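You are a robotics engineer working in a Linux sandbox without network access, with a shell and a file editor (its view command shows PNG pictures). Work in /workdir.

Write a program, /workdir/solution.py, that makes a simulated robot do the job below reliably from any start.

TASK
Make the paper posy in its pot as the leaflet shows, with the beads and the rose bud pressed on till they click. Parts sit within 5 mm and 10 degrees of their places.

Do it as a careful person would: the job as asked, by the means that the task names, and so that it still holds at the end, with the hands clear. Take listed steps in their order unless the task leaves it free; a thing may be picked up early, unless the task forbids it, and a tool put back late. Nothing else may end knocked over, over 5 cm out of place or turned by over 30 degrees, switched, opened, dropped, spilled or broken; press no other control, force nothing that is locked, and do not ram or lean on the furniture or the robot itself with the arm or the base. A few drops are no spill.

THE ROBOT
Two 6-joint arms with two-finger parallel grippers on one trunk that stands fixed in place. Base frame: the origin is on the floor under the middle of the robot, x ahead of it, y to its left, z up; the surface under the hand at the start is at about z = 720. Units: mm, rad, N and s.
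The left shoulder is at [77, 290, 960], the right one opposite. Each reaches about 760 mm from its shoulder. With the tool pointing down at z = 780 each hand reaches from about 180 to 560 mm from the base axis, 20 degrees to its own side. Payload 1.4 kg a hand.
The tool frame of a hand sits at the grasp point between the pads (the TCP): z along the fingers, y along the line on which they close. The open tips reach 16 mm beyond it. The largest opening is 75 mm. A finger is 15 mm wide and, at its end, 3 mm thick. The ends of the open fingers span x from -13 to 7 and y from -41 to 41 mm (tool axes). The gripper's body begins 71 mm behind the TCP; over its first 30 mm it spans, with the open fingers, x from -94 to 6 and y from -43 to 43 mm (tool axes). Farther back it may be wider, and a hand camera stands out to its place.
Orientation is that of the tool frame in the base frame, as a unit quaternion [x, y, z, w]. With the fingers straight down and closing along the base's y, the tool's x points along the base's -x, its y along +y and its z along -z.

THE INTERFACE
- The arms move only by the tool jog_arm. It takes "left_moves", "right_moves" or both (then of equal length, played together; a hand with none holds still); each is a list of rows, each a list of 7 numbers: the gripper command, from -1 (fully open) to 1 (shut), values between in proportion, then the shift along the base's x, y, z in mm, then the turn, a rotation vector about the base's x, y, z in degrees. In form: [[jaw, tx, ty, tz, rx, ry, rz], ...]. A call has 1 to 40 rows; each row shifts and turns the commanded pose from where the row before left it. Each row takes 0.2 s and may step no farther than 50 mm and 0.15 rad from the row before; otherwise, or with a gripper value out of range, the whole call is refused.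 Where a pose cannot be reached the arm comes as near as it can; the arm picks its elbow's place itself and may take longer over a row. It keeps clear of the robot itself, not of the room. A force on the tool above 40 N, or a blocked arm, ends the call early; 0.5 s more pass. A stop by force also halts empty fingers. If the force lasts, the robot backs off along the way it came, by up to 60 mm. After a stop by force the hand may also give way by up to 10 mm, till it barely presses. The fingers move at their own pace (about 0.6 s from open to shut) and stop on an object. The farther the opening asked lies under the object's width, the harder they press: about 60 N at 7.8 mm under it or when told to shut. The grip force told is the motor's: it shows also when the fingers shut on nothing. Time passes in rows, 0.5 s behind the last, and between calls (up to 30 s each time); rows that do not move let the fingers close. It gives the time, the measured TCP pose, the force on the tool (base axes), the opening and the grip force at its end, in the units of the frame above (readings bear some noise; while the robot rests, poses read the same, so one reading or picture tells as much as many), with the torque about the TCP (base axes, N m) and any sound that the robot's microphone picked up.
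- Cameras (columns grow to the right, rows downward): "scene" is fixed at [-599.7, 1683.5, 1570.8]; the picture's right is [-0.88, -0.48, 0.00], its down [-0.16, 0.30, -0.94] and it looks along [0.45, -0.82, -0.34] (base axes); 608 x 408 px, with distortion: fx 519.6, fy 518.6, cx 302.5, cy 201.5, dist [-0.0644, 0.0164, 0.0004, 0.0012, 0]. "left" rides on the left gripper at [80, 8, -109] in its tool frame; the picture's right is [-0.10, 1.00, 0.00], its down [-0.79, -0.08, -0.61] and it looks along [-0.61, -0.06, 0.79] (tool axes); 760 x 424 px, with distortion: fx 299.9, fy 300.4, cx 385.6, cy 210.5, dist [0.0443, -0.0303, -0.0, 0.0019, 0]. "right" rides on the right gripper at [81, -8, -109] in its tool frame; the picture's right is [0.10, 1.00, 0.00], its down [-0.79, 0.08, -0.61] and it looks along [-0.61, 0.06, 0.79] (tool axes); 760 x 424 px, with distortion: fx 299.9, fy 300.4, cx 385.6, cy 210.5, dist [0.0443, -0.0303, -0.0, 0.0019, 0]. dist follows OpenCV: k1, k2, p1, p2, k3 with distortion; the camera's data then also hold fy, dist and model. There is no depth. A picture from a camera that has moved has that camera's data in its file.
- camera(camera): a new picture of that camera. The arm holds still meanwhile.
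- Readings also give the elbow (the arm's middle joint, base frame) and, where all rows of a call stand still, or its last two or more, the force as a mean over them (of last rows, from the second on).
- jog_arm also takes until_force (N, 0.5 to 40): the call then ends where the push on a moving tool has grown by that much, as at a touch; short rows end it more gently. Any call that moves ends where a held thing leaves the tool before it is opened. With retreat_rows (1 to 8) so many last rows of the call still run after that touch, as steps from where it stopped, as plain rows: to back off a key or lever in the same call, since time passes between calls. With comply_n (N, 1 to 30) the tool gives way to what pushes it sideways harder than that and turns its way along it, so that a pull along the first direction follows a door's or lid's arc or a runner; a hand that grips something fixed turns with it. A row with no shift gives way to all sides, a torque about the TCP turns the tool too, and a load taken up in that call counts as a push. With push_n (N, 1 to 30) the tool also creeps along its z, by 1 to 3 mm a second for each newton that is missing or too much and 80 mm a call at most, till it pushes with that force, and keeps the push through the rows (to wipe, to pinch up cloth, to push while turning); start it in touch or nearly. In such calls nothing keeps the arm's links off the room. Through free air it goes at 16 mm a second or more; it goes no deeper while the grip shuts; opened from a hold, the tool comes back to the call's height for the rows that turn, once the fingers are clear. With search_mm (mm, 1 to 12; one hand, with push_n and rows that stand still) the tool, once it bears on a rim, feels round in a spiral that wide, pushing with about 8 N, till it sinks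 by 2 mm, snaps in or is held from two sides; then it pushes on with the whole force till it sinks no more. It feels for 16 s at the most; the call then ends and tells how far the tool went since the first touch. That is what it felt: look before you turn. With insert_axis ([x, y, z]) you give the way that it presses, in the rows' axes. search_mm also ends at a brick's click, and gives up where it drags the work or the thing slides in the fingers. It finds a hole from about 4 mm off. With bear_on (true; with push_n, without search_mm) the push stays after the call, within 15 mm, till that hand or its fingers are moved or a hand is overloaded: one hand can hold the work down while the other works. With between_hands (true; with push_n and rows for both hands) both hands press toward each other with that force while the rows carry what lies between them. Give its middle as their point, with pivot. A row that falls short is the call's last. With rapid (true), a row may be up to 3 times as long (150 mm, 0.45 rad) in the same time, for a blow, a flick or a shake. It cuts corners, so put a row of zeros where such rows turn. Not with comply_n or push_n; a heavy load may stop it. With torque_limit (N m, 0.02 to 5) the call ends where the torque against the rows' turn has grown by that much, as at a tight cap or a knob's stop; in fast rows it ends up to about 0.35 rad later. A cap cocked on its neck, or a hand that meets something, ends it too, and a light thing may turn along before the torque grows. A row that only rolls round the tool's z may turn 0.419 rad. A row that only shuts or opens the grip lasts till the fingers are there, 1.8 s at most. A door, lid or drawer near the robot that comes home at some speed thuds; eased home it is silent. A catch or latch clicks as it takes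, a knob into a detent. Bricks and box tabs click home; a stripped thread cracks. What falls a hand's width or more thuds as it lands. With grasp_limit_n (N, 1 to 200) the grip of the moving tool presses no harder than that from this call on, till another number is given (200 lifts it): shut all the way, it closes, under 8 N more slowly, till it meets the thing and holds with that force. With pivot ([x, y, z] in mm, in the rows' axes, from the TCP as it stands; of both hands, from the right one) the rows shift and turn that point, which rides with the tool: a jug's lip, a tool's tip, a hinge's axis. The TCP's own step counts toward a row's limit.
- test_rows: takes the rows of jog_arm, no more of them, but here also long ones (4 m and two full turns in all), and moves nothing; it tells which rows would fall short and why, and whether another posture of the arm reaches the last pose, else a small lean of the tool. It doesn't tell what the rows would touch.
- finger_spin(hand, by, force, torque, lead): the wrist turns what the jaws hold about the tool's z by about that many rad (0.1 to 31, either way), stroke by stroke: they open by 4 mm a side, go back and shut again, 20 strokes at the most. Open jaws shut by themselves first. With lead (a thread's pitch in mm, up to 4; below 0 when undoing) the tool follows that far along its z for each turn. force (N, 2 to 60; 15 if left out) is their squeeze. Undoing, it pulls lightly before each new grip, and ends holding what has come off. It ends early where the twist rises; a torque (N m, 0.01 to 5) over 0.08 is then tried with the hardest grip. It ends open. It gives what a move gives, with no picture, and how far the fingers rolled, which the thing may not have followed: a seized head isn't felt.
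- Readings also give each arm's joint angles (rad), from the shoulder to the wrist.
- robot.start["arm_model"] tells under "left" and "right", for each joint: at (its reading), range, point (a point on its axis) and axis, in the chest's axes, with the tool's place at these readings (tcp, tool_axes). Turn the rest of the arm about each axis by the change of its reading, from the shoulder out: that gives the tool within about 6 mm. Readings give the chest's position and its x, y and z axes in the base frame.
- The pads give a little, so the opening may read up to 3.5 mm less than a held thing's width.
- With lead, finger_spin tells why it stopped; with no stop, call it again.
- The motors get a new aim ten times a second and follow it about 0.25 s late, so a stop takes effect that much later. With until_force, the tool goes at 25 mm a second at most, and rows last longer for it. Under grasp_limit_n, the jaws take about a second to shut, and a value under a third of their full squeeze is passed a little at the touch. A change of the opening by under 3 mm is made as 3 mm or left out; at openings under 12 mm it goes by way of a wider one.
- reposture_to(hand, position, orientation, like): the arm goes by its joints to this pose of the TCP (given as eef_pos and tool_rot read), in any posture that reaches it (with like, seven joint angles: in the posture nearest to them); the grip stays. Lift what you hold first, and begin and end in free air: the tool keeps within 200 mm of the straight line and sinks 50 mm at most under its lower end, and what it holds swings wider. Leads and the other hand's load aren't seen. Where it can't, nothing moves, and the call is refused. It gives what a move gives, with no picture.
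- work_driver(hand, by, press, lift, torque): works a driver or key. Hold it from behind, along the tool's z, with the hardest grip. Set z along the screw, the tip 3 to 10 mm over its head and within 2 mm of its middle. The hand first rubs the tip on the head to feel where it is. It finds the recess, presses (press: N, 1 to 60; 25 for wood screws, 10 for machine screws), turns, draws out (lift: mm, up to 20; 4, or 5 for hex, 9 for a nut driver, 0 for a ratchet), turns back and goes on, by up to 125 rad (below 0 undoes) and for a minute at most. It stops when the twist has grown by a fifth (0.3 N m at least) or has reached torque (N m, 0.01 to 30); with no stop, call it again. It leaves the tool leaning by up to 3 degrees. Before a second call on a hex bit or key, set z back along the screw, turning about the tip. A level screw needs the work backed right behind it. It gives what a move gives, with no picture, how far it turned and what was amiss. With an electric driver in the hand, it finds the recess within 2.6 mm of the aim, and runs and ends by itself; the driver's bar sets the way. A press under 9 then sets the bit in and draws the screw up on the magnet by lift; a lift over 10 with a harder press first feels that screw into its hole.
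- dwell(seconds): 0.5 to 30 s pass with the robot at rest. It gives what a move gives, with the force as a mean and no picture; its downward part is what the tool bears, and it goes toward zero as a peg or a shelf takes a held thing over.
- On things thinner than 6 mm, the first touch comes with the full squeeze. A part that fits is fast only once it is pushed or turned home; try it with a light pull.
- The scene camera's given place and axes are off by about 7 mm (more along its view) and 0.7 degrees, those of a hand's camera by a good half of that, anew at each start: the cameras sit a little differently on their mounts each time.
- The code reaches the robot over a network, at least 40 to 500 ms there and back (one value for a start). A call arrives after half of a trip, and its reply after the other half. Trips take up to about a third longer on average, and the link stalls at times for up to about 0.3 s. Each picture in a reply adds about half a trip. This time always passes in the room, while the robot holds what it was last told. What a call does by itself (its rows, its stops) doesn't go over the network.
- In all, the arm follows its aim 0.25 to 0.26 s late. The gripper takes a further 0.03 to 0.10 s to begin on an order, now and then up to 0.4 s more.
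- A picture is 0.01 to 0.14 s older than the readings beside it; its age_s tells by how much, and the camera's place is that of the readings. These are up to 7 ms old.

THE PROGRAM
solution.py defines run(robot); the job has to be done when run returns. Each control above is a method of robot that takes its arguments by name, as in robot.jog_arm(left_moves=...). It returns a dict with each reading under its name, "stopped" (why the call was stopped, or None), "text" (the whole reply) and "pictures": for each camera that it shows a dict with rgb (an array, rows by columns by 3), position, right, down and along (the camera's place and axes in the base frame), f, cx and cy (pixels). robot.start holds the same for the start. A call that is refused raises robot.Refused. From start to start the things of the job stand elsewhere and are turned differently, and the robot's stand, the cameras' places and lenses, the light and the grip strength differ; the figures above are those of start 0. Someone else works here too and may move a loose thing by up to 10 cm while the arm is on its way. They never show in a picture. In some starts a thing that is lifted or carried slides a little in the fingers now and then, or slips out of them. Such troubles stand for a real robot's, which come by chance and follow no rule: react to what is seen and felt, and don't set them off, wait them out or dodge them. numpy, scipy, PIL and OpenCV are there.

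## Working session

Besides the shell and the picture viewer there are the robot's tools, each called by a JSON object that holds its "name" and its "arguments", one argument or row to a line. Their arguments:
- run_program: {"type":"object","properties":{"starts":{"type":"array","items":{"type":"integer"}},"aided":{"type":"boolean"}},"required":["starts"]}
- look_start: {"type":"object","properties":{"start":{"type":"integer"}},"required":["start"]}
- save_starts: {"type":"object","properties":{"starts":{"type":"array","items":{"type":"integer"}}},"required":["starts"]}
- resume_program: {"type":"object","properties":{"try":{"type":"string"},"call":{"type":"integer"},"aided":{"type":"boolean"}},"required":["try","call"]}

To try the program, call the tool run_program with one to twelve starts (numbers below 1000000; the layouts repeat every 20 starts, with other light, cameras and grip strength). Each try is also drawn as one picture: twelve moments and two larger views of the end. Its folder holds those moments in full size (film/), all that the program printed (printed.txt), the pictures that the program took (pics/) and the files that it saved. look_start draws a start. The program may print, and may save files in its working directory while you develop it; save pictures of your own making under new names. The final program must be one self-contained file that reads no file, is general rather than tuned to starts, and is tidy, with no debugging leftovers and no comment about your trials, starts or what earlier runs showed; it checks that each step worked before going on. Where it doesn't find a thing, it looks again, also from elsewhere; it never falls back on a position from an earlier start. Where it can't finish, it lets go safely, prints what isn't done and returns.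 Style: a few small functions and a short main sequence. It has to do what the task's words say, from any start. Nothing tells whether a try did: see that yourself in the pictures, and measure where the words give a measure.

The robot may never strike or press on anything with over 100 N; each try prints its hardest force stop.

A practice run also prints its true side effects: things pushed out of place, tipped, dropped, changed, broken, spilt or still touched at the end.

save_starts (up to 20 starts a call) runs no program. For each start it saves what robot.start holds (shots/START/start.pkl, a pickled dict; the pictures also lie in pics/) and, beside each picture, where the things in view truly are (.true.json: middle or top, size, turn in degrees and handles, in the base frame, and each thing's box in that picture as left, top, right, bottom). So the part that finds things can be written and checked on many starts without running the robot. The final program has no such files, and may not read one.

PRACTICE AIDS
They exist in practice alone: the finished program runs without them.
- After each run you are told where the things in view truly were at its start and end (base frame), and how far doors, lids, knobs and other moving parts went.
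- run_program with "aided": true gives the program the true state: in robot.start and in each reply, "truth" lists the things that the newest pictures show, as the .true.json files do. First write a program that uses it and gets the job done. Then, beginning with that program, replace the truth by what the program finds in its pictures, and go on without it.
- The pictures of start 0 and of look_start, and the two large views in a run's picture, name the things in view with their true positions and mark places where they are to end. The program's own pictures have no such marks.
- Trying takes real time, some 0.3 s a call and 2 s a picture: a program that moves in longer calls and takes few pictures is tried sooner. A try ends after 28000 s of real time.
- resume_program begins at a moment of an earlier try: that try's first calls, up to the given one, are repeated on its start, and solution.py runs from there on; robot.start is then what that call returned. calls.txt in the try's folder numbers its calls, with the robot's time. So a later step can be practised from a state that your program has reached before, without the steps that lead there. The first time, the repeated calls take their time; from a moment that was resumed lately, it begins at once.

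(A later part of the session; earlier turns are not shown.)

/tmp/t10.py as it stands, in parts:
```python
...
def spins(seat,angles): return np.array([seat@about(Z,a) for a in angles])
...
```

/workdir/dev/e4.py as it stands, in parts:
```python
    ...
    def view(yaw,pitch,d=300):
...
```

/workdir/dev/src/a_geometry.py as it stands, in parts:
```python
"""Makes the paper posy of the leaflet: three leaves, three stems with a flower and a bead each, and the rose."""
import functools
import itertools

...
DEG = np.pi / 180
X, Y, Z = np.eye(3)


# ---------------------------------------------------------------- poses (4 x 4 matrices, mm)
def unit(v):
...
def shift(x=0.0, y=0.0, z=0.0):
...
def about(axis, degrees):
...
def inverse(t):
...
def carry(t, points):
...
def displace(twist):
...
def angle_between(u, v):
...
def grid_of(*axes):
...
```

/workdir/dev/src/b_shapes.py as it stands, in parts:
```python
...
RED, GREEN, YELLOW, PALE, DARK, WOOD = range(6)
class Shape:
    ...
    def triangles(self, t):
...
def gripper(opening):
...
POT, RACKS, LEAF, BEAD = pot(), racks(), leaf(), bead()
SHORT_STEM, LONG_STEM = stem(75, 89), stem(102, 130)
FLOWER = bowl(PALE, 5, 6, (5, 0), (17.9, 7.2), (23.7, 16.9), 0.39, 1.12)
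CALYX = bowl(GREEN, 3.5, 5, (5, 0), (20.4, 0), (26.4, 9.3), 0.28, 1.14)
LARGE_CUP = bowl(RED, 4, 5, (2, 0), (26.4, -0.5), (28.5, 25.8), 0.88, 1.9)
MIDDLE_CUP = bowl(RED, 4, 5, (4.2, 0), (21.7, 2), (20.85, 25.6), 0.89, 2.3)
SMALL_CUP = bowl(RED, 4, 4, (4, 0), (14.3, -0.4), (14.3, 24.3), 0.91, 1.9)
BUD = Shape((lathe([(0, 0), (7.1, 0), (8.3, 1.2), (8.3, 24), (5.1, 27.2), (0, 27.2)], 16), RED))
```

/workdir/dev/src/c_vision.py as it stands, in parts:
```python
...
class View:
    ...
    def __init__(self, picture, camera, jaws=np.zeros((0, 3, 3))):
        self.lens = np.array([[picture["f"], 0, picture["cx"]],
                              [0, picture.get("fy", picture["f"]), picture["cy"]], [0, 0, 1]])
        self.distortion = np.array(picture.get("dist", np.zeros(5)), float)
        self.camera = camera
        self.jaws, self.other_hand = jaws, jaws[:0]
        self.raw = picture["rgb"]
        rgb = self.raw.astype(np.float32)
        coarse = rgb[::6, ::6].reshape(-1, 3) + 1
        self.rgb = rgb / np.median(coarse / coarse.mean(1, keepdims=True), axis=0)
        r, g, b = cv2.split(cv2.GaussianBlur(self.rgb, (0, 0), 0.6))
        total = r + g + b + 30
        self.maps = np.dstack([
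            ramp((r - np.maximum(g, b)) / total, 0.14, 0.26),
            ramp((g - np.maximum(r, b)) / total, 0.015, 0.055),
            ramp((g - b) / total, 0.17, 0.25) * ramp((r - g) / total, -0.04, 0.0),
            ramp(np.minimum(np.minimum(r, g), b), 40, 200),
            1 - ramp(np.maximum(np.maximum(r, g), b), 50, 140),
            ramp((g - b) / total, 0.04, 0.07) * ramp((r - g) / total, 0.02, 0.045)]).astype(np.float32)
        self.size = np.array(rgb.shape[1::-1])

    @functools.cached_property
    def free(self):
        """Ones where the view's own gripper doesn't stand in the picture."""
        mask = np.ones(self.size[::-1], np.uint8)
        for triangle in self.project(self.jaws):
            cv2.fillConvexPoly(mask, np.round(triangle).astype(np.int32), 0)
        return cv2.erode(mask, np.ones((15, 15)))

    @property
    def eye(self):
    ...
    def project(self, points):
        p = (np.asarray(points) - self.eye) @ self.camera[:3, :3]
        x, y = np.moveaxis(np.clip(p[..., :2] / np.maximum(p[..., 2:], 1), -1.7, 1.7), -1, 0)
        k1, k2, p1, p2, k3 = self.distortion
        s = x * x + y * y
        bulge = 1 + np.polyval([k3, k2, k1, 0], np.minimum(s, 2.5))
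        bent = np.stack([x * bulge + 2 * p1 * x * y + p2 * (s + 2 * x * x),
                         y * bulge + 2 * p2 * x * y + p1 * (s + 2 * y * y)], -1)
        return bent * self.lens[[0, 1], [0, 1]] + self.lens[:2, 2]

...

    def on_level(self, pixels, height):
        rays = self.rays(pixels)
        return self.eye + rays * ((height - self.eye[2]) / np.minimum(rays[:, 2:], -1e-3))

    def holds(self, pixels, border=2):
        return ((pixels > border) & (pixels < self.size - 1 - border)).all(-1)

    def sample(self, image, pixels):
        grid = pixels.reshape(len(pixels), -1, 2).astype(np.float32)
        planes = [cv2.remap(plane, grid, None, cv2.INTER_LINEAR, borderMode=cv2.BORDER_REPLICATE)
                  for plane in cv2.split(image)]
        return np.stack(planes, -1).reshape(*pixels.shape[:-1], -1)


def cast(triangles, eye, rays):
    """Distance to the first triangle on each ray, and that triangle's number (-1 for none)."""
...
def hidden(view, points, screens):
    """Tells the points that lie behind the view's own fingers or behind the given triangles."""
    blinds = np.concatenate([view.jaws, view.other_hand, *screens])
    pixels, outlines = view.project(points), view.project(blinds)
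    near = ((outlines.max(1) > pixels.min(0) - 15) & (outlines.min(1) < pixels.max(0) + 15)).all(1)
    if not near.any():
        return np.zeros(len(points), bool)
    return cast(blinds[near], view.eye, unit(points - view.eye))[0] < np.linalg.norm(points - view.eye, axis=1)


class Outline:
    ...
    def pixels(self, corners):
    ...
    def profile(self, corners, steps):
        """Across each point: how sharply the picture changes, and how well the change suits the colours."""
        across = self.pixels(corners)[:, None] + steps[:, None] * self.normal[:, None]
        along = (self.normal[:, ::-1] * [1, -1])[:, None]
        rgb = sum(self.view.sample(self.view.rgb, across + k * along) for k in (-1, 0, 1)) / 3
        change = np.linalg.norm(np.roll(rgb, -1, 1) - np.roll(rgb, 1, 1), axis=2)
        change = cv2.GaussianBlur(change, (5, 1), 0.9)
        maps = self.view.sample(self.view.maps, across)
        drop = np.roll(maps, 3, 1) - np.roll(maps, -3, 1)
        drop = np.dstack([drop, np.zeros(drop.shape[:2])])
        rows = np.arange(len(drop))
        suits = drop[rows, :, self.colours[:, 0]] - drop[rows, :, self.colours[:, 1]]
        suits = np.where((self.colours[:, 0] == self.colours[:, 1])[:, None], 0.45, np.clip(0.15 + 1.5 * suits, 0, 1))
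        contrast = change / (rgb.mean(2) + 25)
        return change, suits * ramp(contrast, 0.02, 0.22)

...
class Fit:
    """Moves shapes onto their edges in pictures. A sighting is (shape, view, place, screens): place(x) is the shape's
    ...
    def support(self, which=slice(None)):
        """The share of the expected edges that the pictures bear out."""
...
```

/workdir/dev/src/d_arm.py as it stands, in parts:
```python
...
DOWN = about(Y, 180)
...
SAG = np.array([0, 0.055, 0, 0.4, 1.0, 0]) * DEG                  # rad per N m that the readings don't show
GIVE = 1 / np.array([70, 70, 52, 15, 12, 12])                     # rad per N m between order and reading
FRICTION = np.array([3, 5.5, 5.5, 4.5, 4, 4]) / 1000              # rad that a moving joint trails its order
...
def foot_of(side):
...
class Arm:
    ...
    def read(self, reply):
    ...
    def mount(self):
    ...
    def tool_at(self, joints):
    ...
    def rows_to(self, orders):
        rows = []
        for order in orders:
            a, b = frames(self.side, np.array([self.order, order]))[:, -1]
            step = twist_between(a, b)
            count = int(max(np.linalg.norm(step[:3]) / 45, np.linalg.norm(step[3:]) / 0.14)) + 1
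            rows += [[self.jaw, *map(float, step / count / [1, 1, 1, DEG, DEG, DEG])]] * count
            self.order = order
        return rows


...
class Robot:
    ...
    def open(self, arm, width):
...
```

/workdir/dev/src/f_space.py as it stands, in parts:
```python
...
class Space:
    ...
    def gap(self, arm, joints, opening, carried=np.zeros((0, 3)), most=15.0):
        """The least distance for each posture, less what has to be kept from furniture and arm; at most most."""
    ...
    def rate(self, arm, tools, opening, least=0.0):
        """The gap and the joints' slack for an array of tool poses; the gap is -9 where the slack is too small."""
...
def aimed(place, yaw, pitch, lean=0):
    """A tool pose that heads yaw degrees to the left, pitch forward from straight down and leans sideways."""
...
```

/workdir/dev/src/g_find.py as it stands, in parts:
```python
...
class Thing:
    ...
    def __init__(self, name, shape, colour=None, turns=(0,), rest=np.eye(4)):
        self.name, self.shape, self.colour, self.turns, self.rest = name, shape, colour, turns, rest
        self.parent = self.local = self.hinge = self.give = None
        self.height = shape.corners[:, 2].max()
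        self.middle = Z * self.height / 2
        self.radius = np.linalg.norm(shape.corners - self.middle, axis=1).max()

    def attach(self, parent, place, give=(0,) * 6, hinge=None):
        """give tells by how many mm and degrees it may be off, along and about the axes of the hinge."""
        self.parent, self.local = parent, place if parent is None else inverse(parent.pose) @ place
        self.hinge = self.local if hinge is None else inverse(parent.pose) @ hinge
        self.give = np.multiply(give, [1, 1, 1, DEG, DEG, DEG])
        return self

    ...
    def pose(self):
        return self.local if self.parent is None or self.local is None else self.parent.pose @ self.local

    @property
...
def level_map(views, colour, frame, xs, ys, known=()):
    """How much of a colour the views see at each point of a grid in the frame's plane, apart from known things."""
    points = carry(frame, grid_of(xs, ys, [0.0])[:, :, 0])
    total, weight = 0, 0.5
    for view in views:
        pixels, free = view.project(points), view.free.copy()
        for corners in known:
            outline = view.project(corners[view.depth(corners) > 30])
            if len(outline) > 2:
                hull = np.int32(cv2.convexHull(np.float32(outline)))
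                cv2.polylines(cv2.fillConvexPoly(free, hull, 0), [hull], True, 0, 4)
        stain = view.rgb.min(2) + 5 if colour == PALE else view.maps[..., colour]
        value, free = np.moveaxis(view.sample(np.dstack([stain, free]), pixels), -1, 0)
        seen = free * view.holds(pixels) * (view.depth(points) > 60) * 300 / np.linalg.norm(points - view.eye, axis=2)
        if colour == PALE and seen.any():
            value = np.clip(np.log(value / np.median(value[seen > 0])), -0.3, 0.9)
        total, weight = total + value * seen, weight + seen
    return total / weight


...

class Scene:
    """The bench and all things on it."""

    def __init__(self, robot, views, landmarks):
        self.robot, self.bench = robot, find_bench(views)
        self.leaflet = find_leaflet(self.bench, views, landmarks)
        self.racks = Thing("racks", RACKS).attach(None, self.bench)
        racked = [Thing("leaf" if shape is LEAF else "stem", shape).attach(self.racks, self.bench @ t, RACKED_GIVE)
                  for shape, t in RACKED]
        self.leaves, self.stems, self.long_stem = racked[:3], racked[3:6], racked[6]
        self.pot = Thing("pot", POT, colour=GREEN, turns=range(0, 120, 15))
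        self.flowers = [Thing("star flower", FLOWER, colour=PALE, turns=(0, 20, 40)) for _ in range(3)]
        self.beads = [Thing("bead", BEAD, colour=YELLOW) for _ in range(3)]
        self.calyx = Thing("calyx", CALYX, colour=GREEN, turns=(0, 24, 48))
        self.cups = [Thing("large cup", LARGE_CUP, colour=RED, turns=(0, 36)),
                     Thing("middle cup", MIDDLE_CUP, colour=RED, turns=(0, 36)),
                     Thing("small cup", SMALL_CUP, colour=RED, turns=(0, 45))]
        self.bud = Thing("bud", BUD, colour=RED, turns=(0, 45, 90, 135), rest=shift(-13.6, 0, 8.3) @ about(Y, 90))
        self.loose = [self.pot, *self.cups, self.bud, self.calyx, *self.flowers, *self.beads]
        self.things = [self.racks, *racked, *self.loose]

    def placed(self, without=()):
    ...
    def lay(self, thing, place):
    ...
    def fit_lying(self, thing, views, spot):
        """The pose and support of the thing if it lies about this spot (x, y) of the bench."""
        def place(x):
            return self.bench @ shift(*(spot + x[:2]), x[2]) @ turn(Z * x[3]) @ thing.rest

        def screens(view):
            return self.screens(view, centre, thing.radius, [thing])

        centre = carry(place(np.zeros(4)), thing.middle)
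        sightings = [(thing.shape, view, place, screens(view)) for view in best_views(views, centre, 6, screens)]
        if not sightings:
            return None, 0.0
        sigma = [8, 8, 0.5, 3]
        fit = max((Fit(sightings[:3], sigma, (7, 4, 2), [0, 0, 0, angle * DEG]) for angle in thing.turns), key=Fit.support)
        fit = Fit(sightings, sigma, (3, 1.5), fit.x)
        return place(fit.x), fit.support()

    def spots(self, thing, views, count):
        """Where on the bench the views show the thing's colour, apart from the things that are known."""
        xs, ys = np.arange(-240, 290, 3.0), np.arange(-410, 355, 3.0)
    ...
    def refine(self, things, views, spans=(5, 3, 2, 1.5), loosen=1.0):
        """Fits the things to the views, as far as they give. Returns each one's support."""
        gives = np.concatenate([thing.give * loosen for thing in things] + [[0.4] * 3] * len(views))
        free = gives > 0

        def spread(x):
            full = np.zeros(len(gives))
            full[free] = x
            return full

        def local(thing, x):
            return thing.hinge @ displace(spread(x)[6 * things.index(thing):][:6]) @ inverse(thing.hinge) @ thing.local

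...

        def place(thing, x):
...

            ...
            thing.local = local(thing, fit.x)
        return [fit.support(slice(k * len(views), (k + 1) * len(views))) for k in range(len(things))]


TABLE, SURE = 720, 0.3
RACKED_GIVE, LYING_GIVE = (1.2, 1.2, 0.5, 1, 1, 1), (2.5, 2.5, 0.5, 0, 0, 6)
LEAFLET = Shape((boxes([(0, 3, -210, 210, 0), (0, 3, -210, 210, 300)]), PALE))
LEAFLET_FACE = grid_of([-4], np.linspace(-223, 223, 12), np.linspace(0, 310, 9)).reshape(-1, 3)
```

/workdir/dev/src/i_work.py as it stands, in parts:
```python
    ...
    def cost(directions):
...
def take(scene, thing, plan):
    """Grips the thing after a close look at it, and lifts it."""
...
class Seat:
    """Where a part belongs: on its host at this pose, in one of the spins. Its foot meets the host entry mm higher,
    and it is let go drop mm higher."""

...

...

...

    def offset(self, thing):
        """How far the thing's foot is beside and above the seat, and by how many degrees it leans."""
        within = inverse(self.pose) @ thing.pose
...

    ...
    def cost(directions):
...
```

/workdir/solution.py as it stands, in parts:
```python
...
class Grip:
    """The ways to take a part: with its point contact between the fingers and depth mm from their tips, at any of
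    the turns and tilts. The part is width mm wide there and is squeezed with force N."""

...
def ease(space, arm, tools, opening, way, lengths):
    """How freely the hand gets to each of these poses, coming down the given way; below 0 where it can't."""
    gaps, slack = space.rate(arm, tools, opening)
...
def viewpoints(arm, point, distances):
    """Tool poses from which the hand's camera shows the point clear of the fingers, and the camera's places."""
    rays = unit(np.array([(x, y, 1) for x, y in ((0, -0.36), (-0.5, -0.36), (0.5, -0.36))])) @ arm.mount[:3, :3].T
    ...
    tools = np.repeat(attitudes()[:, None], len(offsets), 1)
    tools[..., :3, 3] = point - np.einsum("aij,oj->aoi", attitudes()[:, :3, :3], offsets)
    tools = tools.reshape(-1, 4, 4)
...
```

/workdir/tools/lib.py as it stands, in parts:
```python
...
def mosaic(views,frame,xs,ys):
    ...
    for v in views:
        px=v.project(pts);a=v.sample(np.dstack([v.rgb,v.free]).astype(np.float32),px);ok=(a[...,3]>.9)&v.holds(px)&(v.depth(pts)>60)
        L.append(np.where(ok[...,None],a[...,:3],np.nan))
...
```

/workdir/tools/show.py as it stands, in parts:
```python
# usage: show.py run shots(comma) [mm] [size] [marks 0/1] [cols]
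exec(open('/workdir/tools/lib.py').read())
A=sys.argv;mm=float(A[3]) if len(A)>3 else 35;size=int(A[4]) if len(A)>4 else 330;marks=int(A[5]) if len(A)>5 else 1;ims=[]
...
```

View /workdir/view/a.png

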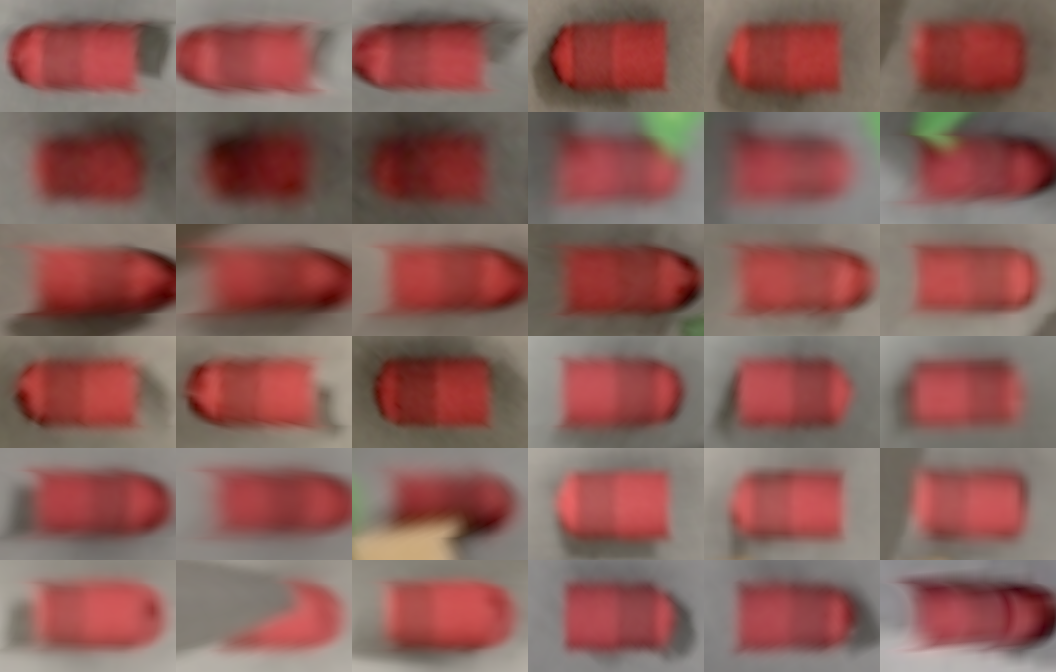

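```bash
cd /workdir && cp -r dev/src dev/src_v1 && python3 - <<'E'
import re
def sub(f,a,b,n=1):
    s=open(f).read();assert a in s,(f,a);open(f,'w').write(s.replace(a,b) if n==0 else s.replace(a,b,n))
f='dev/src/a_geometry.py'
sub(f,"import functools\n","import contextlib\nimport copy\nimport functools\n")
f='dev/src/b_shapes.py'
sub(f,'''    @functools.cached_property
    def skin''','''    def squashed(self, direction, factor):
        shape = copy.copy(self)
        shape.corners = self.corners + (factor - 1) * np.outer(self.corners @ direction, direction)
        return shape

    @functools.cached_property
    def skin''')
f='dev/src/c_vision.py'
sub(f,'''        self.rgb = rgb / np.median(coarse / coarse.mean(1, keepdims=True), axis=0)
        r, g, b = cv2.split(cv2.GaussianBlur(self.rgb, (0, 0), 0.6))
        total = r + g + b + 30
        self.maps = np.dstack([''','''        self.rgb = cv2.split(rgb / np.median(coarse / coarse.mean(1, keepdims=True), axis=0))
        r, g, b = (cv2.GaussianBlur(plane, (0, 0), 0.6) for plane in self.rgb)
        total = r + g + b + 30
        self.maps = np.uint8(255 * np.array([''')
sub(f,"0.02, 0.045)]).astype(np.float32)","0.02, 0.045)]))")
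sub(f,'''    def sample(self, image, pixels):
        grid = pixels.reshape(len(pixels), -1, 2).astype(np.float32)
        planes = [cv2.remap(plane, grid, None, cv2.INTER_LINEAR, borderMode=cv2.BORDER_REPLICATE)
                  for plane in cv2.split(image)]
        return np.stack(planes, -1).reshape(*pixels.shape[:-1], -1)
''','''
def sample(planes, pixels):
    grid = pixels.astype(np.float32)
    return np.dstack([cv2.remap(plane, grid, None, cv2.INTER_LINEAR, borderMode=cv2.BORDER_REPLICATE) for plane in planes])
''')
sub(f,"self.view.sample(self.view.rgb,","sample(self.view.rgb,")
sub(f,"self.view.sample(self.view.maps, across)","sample(self.view.maps, across) / 255")
sub(f,'''    def on_level(self, pixels, height):
        rays = self.rays(pixels)
        return self.eye + rays * ((height - self.eye[2]) / np.minimum(rays[:, 2:], -1e-3))

''','')
sub(f,"bulge = 1 + np.polyval([k3, k2, k1, 0], np.minimum(s, 2.5))","c = np.minimum(s, 2.5)\n        bulge = 1 + c * (k1 + c * (k2 + c * k3))")
sub(f,'''    pixels, outlines = view.project(points), view.project(blinds)
    near = ((outlines.max(1) > pixels.min(0) - 15) & (outlines.min(1) < pixels.max(0) + 15)).all(1)''','''    pixels, outlines = view.project(points), view.project(np.ascontiguousarray(blinds.transpose(1, 0, 2)))
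    near = ((outlines.max(0) > pixels.min(0) - 15) & (outlines.min(0) < pixels.max(0) + 15)).all(1)''')
f='dev/src/g_find.py'
sub(f,'''        stain = view.rgb.min(2) + 5 if colour == PALE else view.maps[..., colour]
        value, free = np.moveaxis(view.sample(np.dstack([stain, free]), pixels), -1, 0)''','''        stain = np.min(view.rgb, 0) + 5 if colour == PALE else view.maps[colour] / np.float32(255)
        value, free = np.moveaxis(sample([stain, free], pixels), -1, 0)''')
sub(f,"self.name, self.shape, self.colour, self.turns, self.rest = name, shape, colour, turns, rest",
      "self.name, self.form, self.colour, self.turns, self.rest = name, shape, colour, turns, rest\n        self.shape = shape")
sub(f,'''        return self.local if self.parent is None or self.local is None else self.parent.pose @ self.local
''','''        """None while it isn't known."""
        if self.parent is None or self.local is None:
            return self.local
        outer = self.parent.pose
        return None if outer is None else outer @ self.local
''')
sub(f,"turns=(0, 45, 90, 135), rest=shift(-13.6, 0, 8.3) @ about(Y, 90))","turns=(0, 45, 90, 135), rest=ON_ITS_SIDE)")
sub(f,"TABLE, SURE = 720, 0.3\n","TABLE, SURE = 720, 0.3\nON_ITS_SIDE = shift(-13.6, 0, 8.3) @ about(Y, 90)\n")
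sub(f,'''        fit = Fit(sightings, sigma, (3, 1.5), fit.x)
        return place(fit.x), fit.support()
''','''        fit = Fit(sightings, sigma, (3, 1.5), fit.x)
        if thing is self.bud and sum(band_shade(place(fit.x), view) for _, view, _, _ in sightings[:3]) > 0:
            fit = Fit(sightings, sigma, (3, 1.5), fit.x + [0, 0, 0, np.pi])
        return place(fit.x), fit.support()
''')
sub(f,'''class Scene:
''','''def band_shade(place, view):
    """How much lighter a bud's top half is than its foot half: below 0 if it lies so, for the top has a dark band."""
    across = np.cross(Z, carry(inverse(place), view.eye))
    spots = grid_of([-3, 0, 3], [5, 7, 9, 11, 16, 18, 20, 22])
    points = 8 * unit(np.cross(across, Z)) + spots[..., :1] * unit(across) + spots[..., 1:] * Z
    red = sample(view.rgb[:1], view.project(carry(place, points))) + 1
    return np.log(red[:, 4:].mean() / red[:, :4].mean())


class Scene:
''')
sub(f,'''        return [fit.support(slice(k * len(views), (k + 1) * len(views))) for k in range(len(things))]
''','''        return [fit.support(slice(k * len(views), (k + 1) * len(views))) for k in range(len(things))]

    def search(self, thing, views, twists, enough=1.0):
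        """Fits a thing from each of these twists (mm and degrees, in its hinge's axes) till the support is enough."""
        first, best = thing.local, (-1.0, thing.local)
        for twist in twists:
            thing.local = thing.hinge @ displace(twist * IN_DEGREES) @ inverse(thing.hinge) @ first
            best = max(best, (*self.refine([thing], views, (7, 4, 2, 1.5)), thing.local), key=lambda fit: fit[0] - 0.02 * (fit is not best))
            if best[0] > enough:
                break
        support, thing.local = best
        return support

    @contextlib.contextmanager
    def imagined(self):
        """Takes back whatever is done to the things meanwhile."""
        states = [dict(vars(thing)) for thing in self.things]
        try:
            yield
        finally:
            for thing, state in zip(self.things, states):
                vars(thing).update(state)
''')
sub(f,"np.multiply(give, [1, 1, 1, DEG, DEG, DEG])","give * IN_DEGREES")
sub('dev/src/a_geometry.py',"X, Y, Z = np.eye(3)\n","X, Y, Z = np.eye(3)\nIN_DEGREES = np.array([1, 1, 1, DEG, DEG, DEG])\n")
sub('dev/src/d_arm.py',"step / count / [1, 1, 1, DEG, DEG, DEG]","step / count / IN_DEGREES")
sub('dev/src/d_arm.py',"[70, 70, 52, 15, 12, 12]","[70, 70, 62, 15, 15, 12]")
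sub('tools/lib.py',"v.sample(np.dstack([v.rgb,v.free]).astype(np.float32),px)","sample([*v.rgb,v.free],px)")
E
cat > dev/src/h_plan.py <<'E'


# ---------------------------------------------------------------- planning

class Grip:
    """The ways to take a part: with its point contact between the fingers and depth mm from their tips, at any of
    the turns and tilts. The part is width mm wide there and is squeezed with force N."""

    def __init__(self, contact, width, force, depth, turns, tilts, frame=np.eye(4), floor=99.0, flips=(0,)):
        self.width, self.force, self.soft, options = width, force, force < 8, []
        for spin, flip, tilt in itertools.product(turns, flips, tilts):
            reach = min(depth, (floor - 1 - 6 * np.sin(abs(tilt) * DEG)) / np.cos(tilt * DEG))
            tool = frame @ about(Z, spin) @ pose(contact) @ about(Z, flip) @ about(Y, -tilt) @ DOWN @ shift(z=reach - 15)
            options.append((tool, abs(tilt)))
        self.tools, self.tilts = map(np.array, zip(*options))


ANY_TURN, TILTS = range(0, 360, 15), (-25, -12, 0, 10, 20, 28, 35)
STEEP_TILTS = (*TILTS, 45, 55, -38, -50)
GRIPS = {
    POT: Grip((0, 0, 81), 11.6, 60, 4, ANY_TURN, (0, 15, 30, 42)),
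    LEAF: Grip((0, 0, 72), 2, 25, 9, (90, 270), (*STEEP_TILTS, 65, -65)),
    SHORT_STEM: Grip((0, 0, 85), 3.6, 40, 9, ANY_TURN, STEEP_TILTS, floor=10),
    LONG_STEM: Grip((0, 0, 118), 3.6, 40, 11, ANY_TURN, STEEP_TILTS, floor=16),
    FLOWER: Grip((0, 0, 16.5), 47.4, 3, 8, range(30, 390, 60), TILTS, floor=16),
    CALYX: Grip((8.2, 0, 9), 50.2, 3, 6, range(0, 360, 72), TILTS, floor=9, flips=(0, 180)),
    LARGE_CUP: Grip((0, 0, 20), 56, 3, 5, ANY_TURN, TILTS),
    MIDDLE_CUP: Grip((0, 0, 19), 42, 3, 5, ANY_TURN, TILTS),
    SMALL_CUP: Grip((0, 0, 18), 28.6, 3, 5, ANY_TURN, TILTS),
    BEAD: Grip((0, 0, 6), 15.2, 45, 4, ANY_TURN, TILTS[:-1], floor=6),
    BUD: Grip((5, 0, 8.3), 16.6, 15, 5, (0,), (-25, -12, 0, 10, 20, 28, 35, 42), inverse(ON_ITS_SIDE), 8.3, (0, 180))}
BUD_FROM_ABOVE = Grip((0, 0, 22), 16.6, 35, 3, ANY_TURN, TILTS[1:-2])
LIFT, SET_DOWN = 42, (10, 25, 42)


class Seat:
    """Where a part belongs: on its host at this pose, in one of the spins. Its foot meets the host entry mm higher,
    and it is let go higher by one of the drops."""

    def __init__(self, host, local, entry, drops=(1,), spins=ANY_TURN, clicks=False):
        self.host, self.local, self.entry, self.drops, self.spins, self.clicks = host, local, entry, drops, spins, clicks

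    @property
    def pose(self):
        return self.host.pose @ self.local

    def goals(self, drop):
        return np.array([self.pose @ shift(z=drop) @ about(Z, spin) for spin in self.spins])

    def offset(self, thing):
        """How far the thing's foot is beside and above the seat, and by how many degrees it leans."""
        within = inverse(self.pose) @ thing.pose
        return np.linalg.norm(within[:2, 3]), within[2, 3], angle_between(within[:3, 2], Z)


class Plan:
    """An arm, its grip, the tool's pose in the part's frame, the opening to come with and the part's pose at its goal."""

    def __init__(self, arm, grip, hold, opening, goal, merit):
        self.arm, self.grip, self.hold, self.opening, self.goal, self.merit = arm, grip, hold, opening, goal, merit


def ease(space, arm, tools, opening, way, lengths):
    """How freely the hand gets to each of these poses, coming down the given way; below 0 where it can't."""
    gaps, slack = space.rate(arm, tools, opening)
    score = np.where(gaps > 0.2, np.minimum(gaps + 4.5, 8), -9)
    for length in lengths:
        live = score > 0
        moved = tools[live]
        moved[:, :3, 3] += length * np.broadcast_to(way, (*tools.shape[:-2], 3))[live]
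        gaps, spare = space.rate(arm, moved, opening)
        score[live], slack[live] = np.minimum(score[live], np.where(gaps > 0.5, gaps + 1, -9)), np.minimum(slack[live], spare)
    return np.where(score > 0, score + 12 * np.minimum(slack, 0.3), -9)


def picks(scene, thing, arm, grip, spare=(18, 9)):
    """The holds that the arm can take on the thing: for each, how freely and with what opening."""
    if isinstance(thing.parent, Arm):
        own = slice(thing.parent is arm)
        return inverse(thing.local)[None][own], np.full(1, 12.0)[own], np.full(1, arm.opening)[own]
    merits, openings = np.full((1, len(grip.tools)), 12.0), np.minimum(grip.width + np.array(spare), 75)
    if thing.pose is not None:
        merits = np.array([ease(scene.space(), arm, thing.pose @ grip.tools, opening, scene.bench[:3, 2], SET_DOWN) - 2 * k
                           for k, opening in enumerate(openings)])
    usable = merits.max(0) > 0
    return grip.tools[usable], (merits.max(0) - 0.05 * grip.tilts)[usable], openings[merits.argmax(0)][usable]


def plan_move(scene, thing, goals, way=None, lengths=SET_DOWN, grip=None):
    """The best way to take a thing and to let it go at one of the goals, which it nears down the way; or None. A
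    thing whose pose isn't known counts as free to take."""
    grip, space, best = grip or GRIPS[thing.form], scene.space([thing]), None
    for arm in scene.robot.arms:
        holds, merits, openings = picks(scene, thing, arm, grip)
        if not len(holds):
            continue
        puts = ease(space, arm, goals @ holds[:, None], min(grip.width + 5, 75), scene.bench[:3, 2] if way is None else way, lengths)
        merit = np.minimum(merits[:, None], puts) + 0.4 * merits[:, None] + 0.2 * puts
        k, g = np.unravel_index(np.where(puts > 0, merit, -99).argmax(), merit.shape)
        if puts[k, g] > 0 and (best is None or merit[k, g] > best.merit):
            best = Plan(arm, grip, holds[k], openings[k], goals[g], merit[k, g])
    return best


def plan_fit(scene, thing, seat):
    """The best way to bring a thing to its seat, with as little drop as the fingers leave room for; or None."""
    plans = []
    for drop in seat.drops:
        plan = plan_move(scene, thing, seat.goals(drop), seat.pose[:3, 2], (8, 20, seat.entry + 20 - drop))
        if plan is not None:
            plan.merit -= 0.5 * (drop - seat.drops[0])
            plans.append(plan)
            if plan.merit > FAIR:
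                break
    return max(plans, key=lambda plan: plan.merit, default=None)


def merit_of(plan):
    return -50 if plan is None else plan.merit


def pair_off(scene, things, seats):
    """The pairs of thing and seat that are easiest all told, each with its plan; the hardest pair comes first."""
    plans = {(thing, seat): plan_fit(scene, thing, seat) for thing in things for seat in seats}
    pairs = max((list(zip(things, order)) for order in itertools.permutations(seats)),
                key=lambda pairs: sum(min(merit_of(plans[pair]), FAIR) + 0.1 * merit_of(plans[pair]) for pair in pairs))
    return [(*pair, plans[pair]) for pair in sorted(pairs, key=lambda pair: merit_of(plans[pair]))]


FAIR = 13


@functools.lru_cache(None)
def attitudes():
    return np.array([aimed((0, 0, 0), *angles) for angles in
                     itertools.product(range(-165, 181, 15), range(-24, 73, 12), (-50, -25, 0, 25, 50))])


def viewpoints(arm, point, distances):
    """Tool poses from which the hand's camera shows the point clear of the fingers, and the camera's places."""
    rays = unit(np.array([(x, y, 1) for x, y in ((0, -0.36), (-0.5, -0.36), (0.5, -0.36))])) @ arm.mount[:3, :3].T
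    offsets = np.array([arm.mount[:3, 3] + distance * ray for distance in distances for ray in rays])
    tools = np.repeat(attitudes()[:, None], len(offsets), 1)
    tools[..., :3, 3] = point - np.einsum("aij,oj->aoi", attitudes()[:, :3, :3], offsets)
    tools = tools.reshape(-1, 4, 4)
    tools = tools[arm.slack(arm.reach(tools)) > 0.1]
    return tools, (tools @ arm.mount)[:, :3, 3]


def plan_view(scene, arm, marks, cost, without=(), postures=(), distances=(150, 190, 240, 300)):
    """Postures, the best first, from which the arm sees the marks while the other arm takes the given postures; cost
    rates the directions from the marks to the eye."""
    other, point = scene.robot.other(arm), np.mean(marks, 0)
    tools, eyes = viewpoints(arm, point, distances)
    joints = arm.reach(tools)
    costs = cost(unit(eyes - point)) + np.linalg.norm(eyes - point, axis=1) / 100 + 0.25 * abs(joints - arm.joints).max(1)
    order = np.argsort(costs)[:1200]
    order = order[scene.space((), other, postures).gap(arm, joints[order], arm.opening) > 13]
    blinds = [gripper(round(other.opening)).triangles(other.tool_at([*postures, other.joints][0])), LEAFLET.triangles(scene.leaflet)]
    blinds = np.concatenate(blinds + [thing.shape.triangles(thing.pose) for thing in scene.placed(without)
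                                      if np.linalg.norm(thing.centre - point) < thing.radius + 150])
    for mark in marks if len(order) else ():
        costs[order] += 6 / len(marks) * (cast(blinds, mark, unit(eyes[order] - mark))[0] < distances[0])
    return joints[order[np.argsort(costs[order])]]


def distance_from(arm, places):
    return np.linalg.norm((places - foot_of(arm.side)[:3, 3])[..., :2], axis=-1)


def room_on_table(scene, without):
    """Level poses all over the table, and how far each is from the table's edge, the furniture and the things."""
    spots = grid_of(np.arange(-225, 100, 10.0), np.arange(-390, 350, 10.0)).reshape(-1, 2)
    points = np.concatenate([carry(inverse(scene.bench) @ thing.pose, thing.shape.skin[::4])
                             for thing in scene.placed(without) if not isinstance(thing.parent, Arm)])
    x, y = spots.T
    room = np.min([cKDTree(points[:, :2]).query(spots)[0], x + 245, 80 - x, y + 400, 345 - y], axis=0)
    return np.array([scene.bench @ shift(*spot) for spot in spots]), room


def spread_out(places, costs, apart, count):
    """The cheapest places, each that far from the cheaper ones."""
    costs = costs.copy()
    for _ in range(count):
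        if np.isfinite(costs.min()):
            place = places[costs.argmin()]
            costs[np.linalg.norm(places[:, :3, 3] - place[:3, 3], axis=1) < apart] = np.inf
            yield place


def plan_relay(scene, thing, seats, clear_of):
    """A plan that sets a loose part down away from the point clear_of, where it can be taken to one of the seats."""
    takers = [arm for arm in scene.robot.arms if len(picks(scene, thing, arm, GRIPS[thing.form])[0])]
    if not takers:
        return None
    places, room = room_on_table(scene, [thing])
    spots = places[:, :3, 3]
    reach = np.min([distance_from(arm, spots) for arm in takers], axis=0)
    costs = abs(reach - 370) + 0.5 * abs(distance_from(scene.robot.right, spots) - 370) - 4 * np.minimum(room - thing.radius, 45)
    costs[(room < thing.radius + 12) | (np.linalg.norm((spots - clear_of)[:, :2], axis=1) < POSY_RADIUS)] = np.inf
    for place in spread_out(places, costs, 45, 16):
        heading = np.arctan2(*(foot_of(1)[:3, 3] - place[:3, 3])[1::-1]) / DEG
        turns = (heading - 20, heading, heading + 20) if thing is scene.bud else ANY_TURN
        plan = plan_move(scene, thing, np.array([place @ about(Z, angle) @ thing.rest for angle in turns]))
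        with scene.imagined():
            if plan is not None:
                scene.lay(thing, plan.goal)
                if not seats or any(plan_fit(scene, thing, seat) for seat in seats):
                    return plan
    return None


POSY_RADIUS = 135
E
```

```text
(no output)
```

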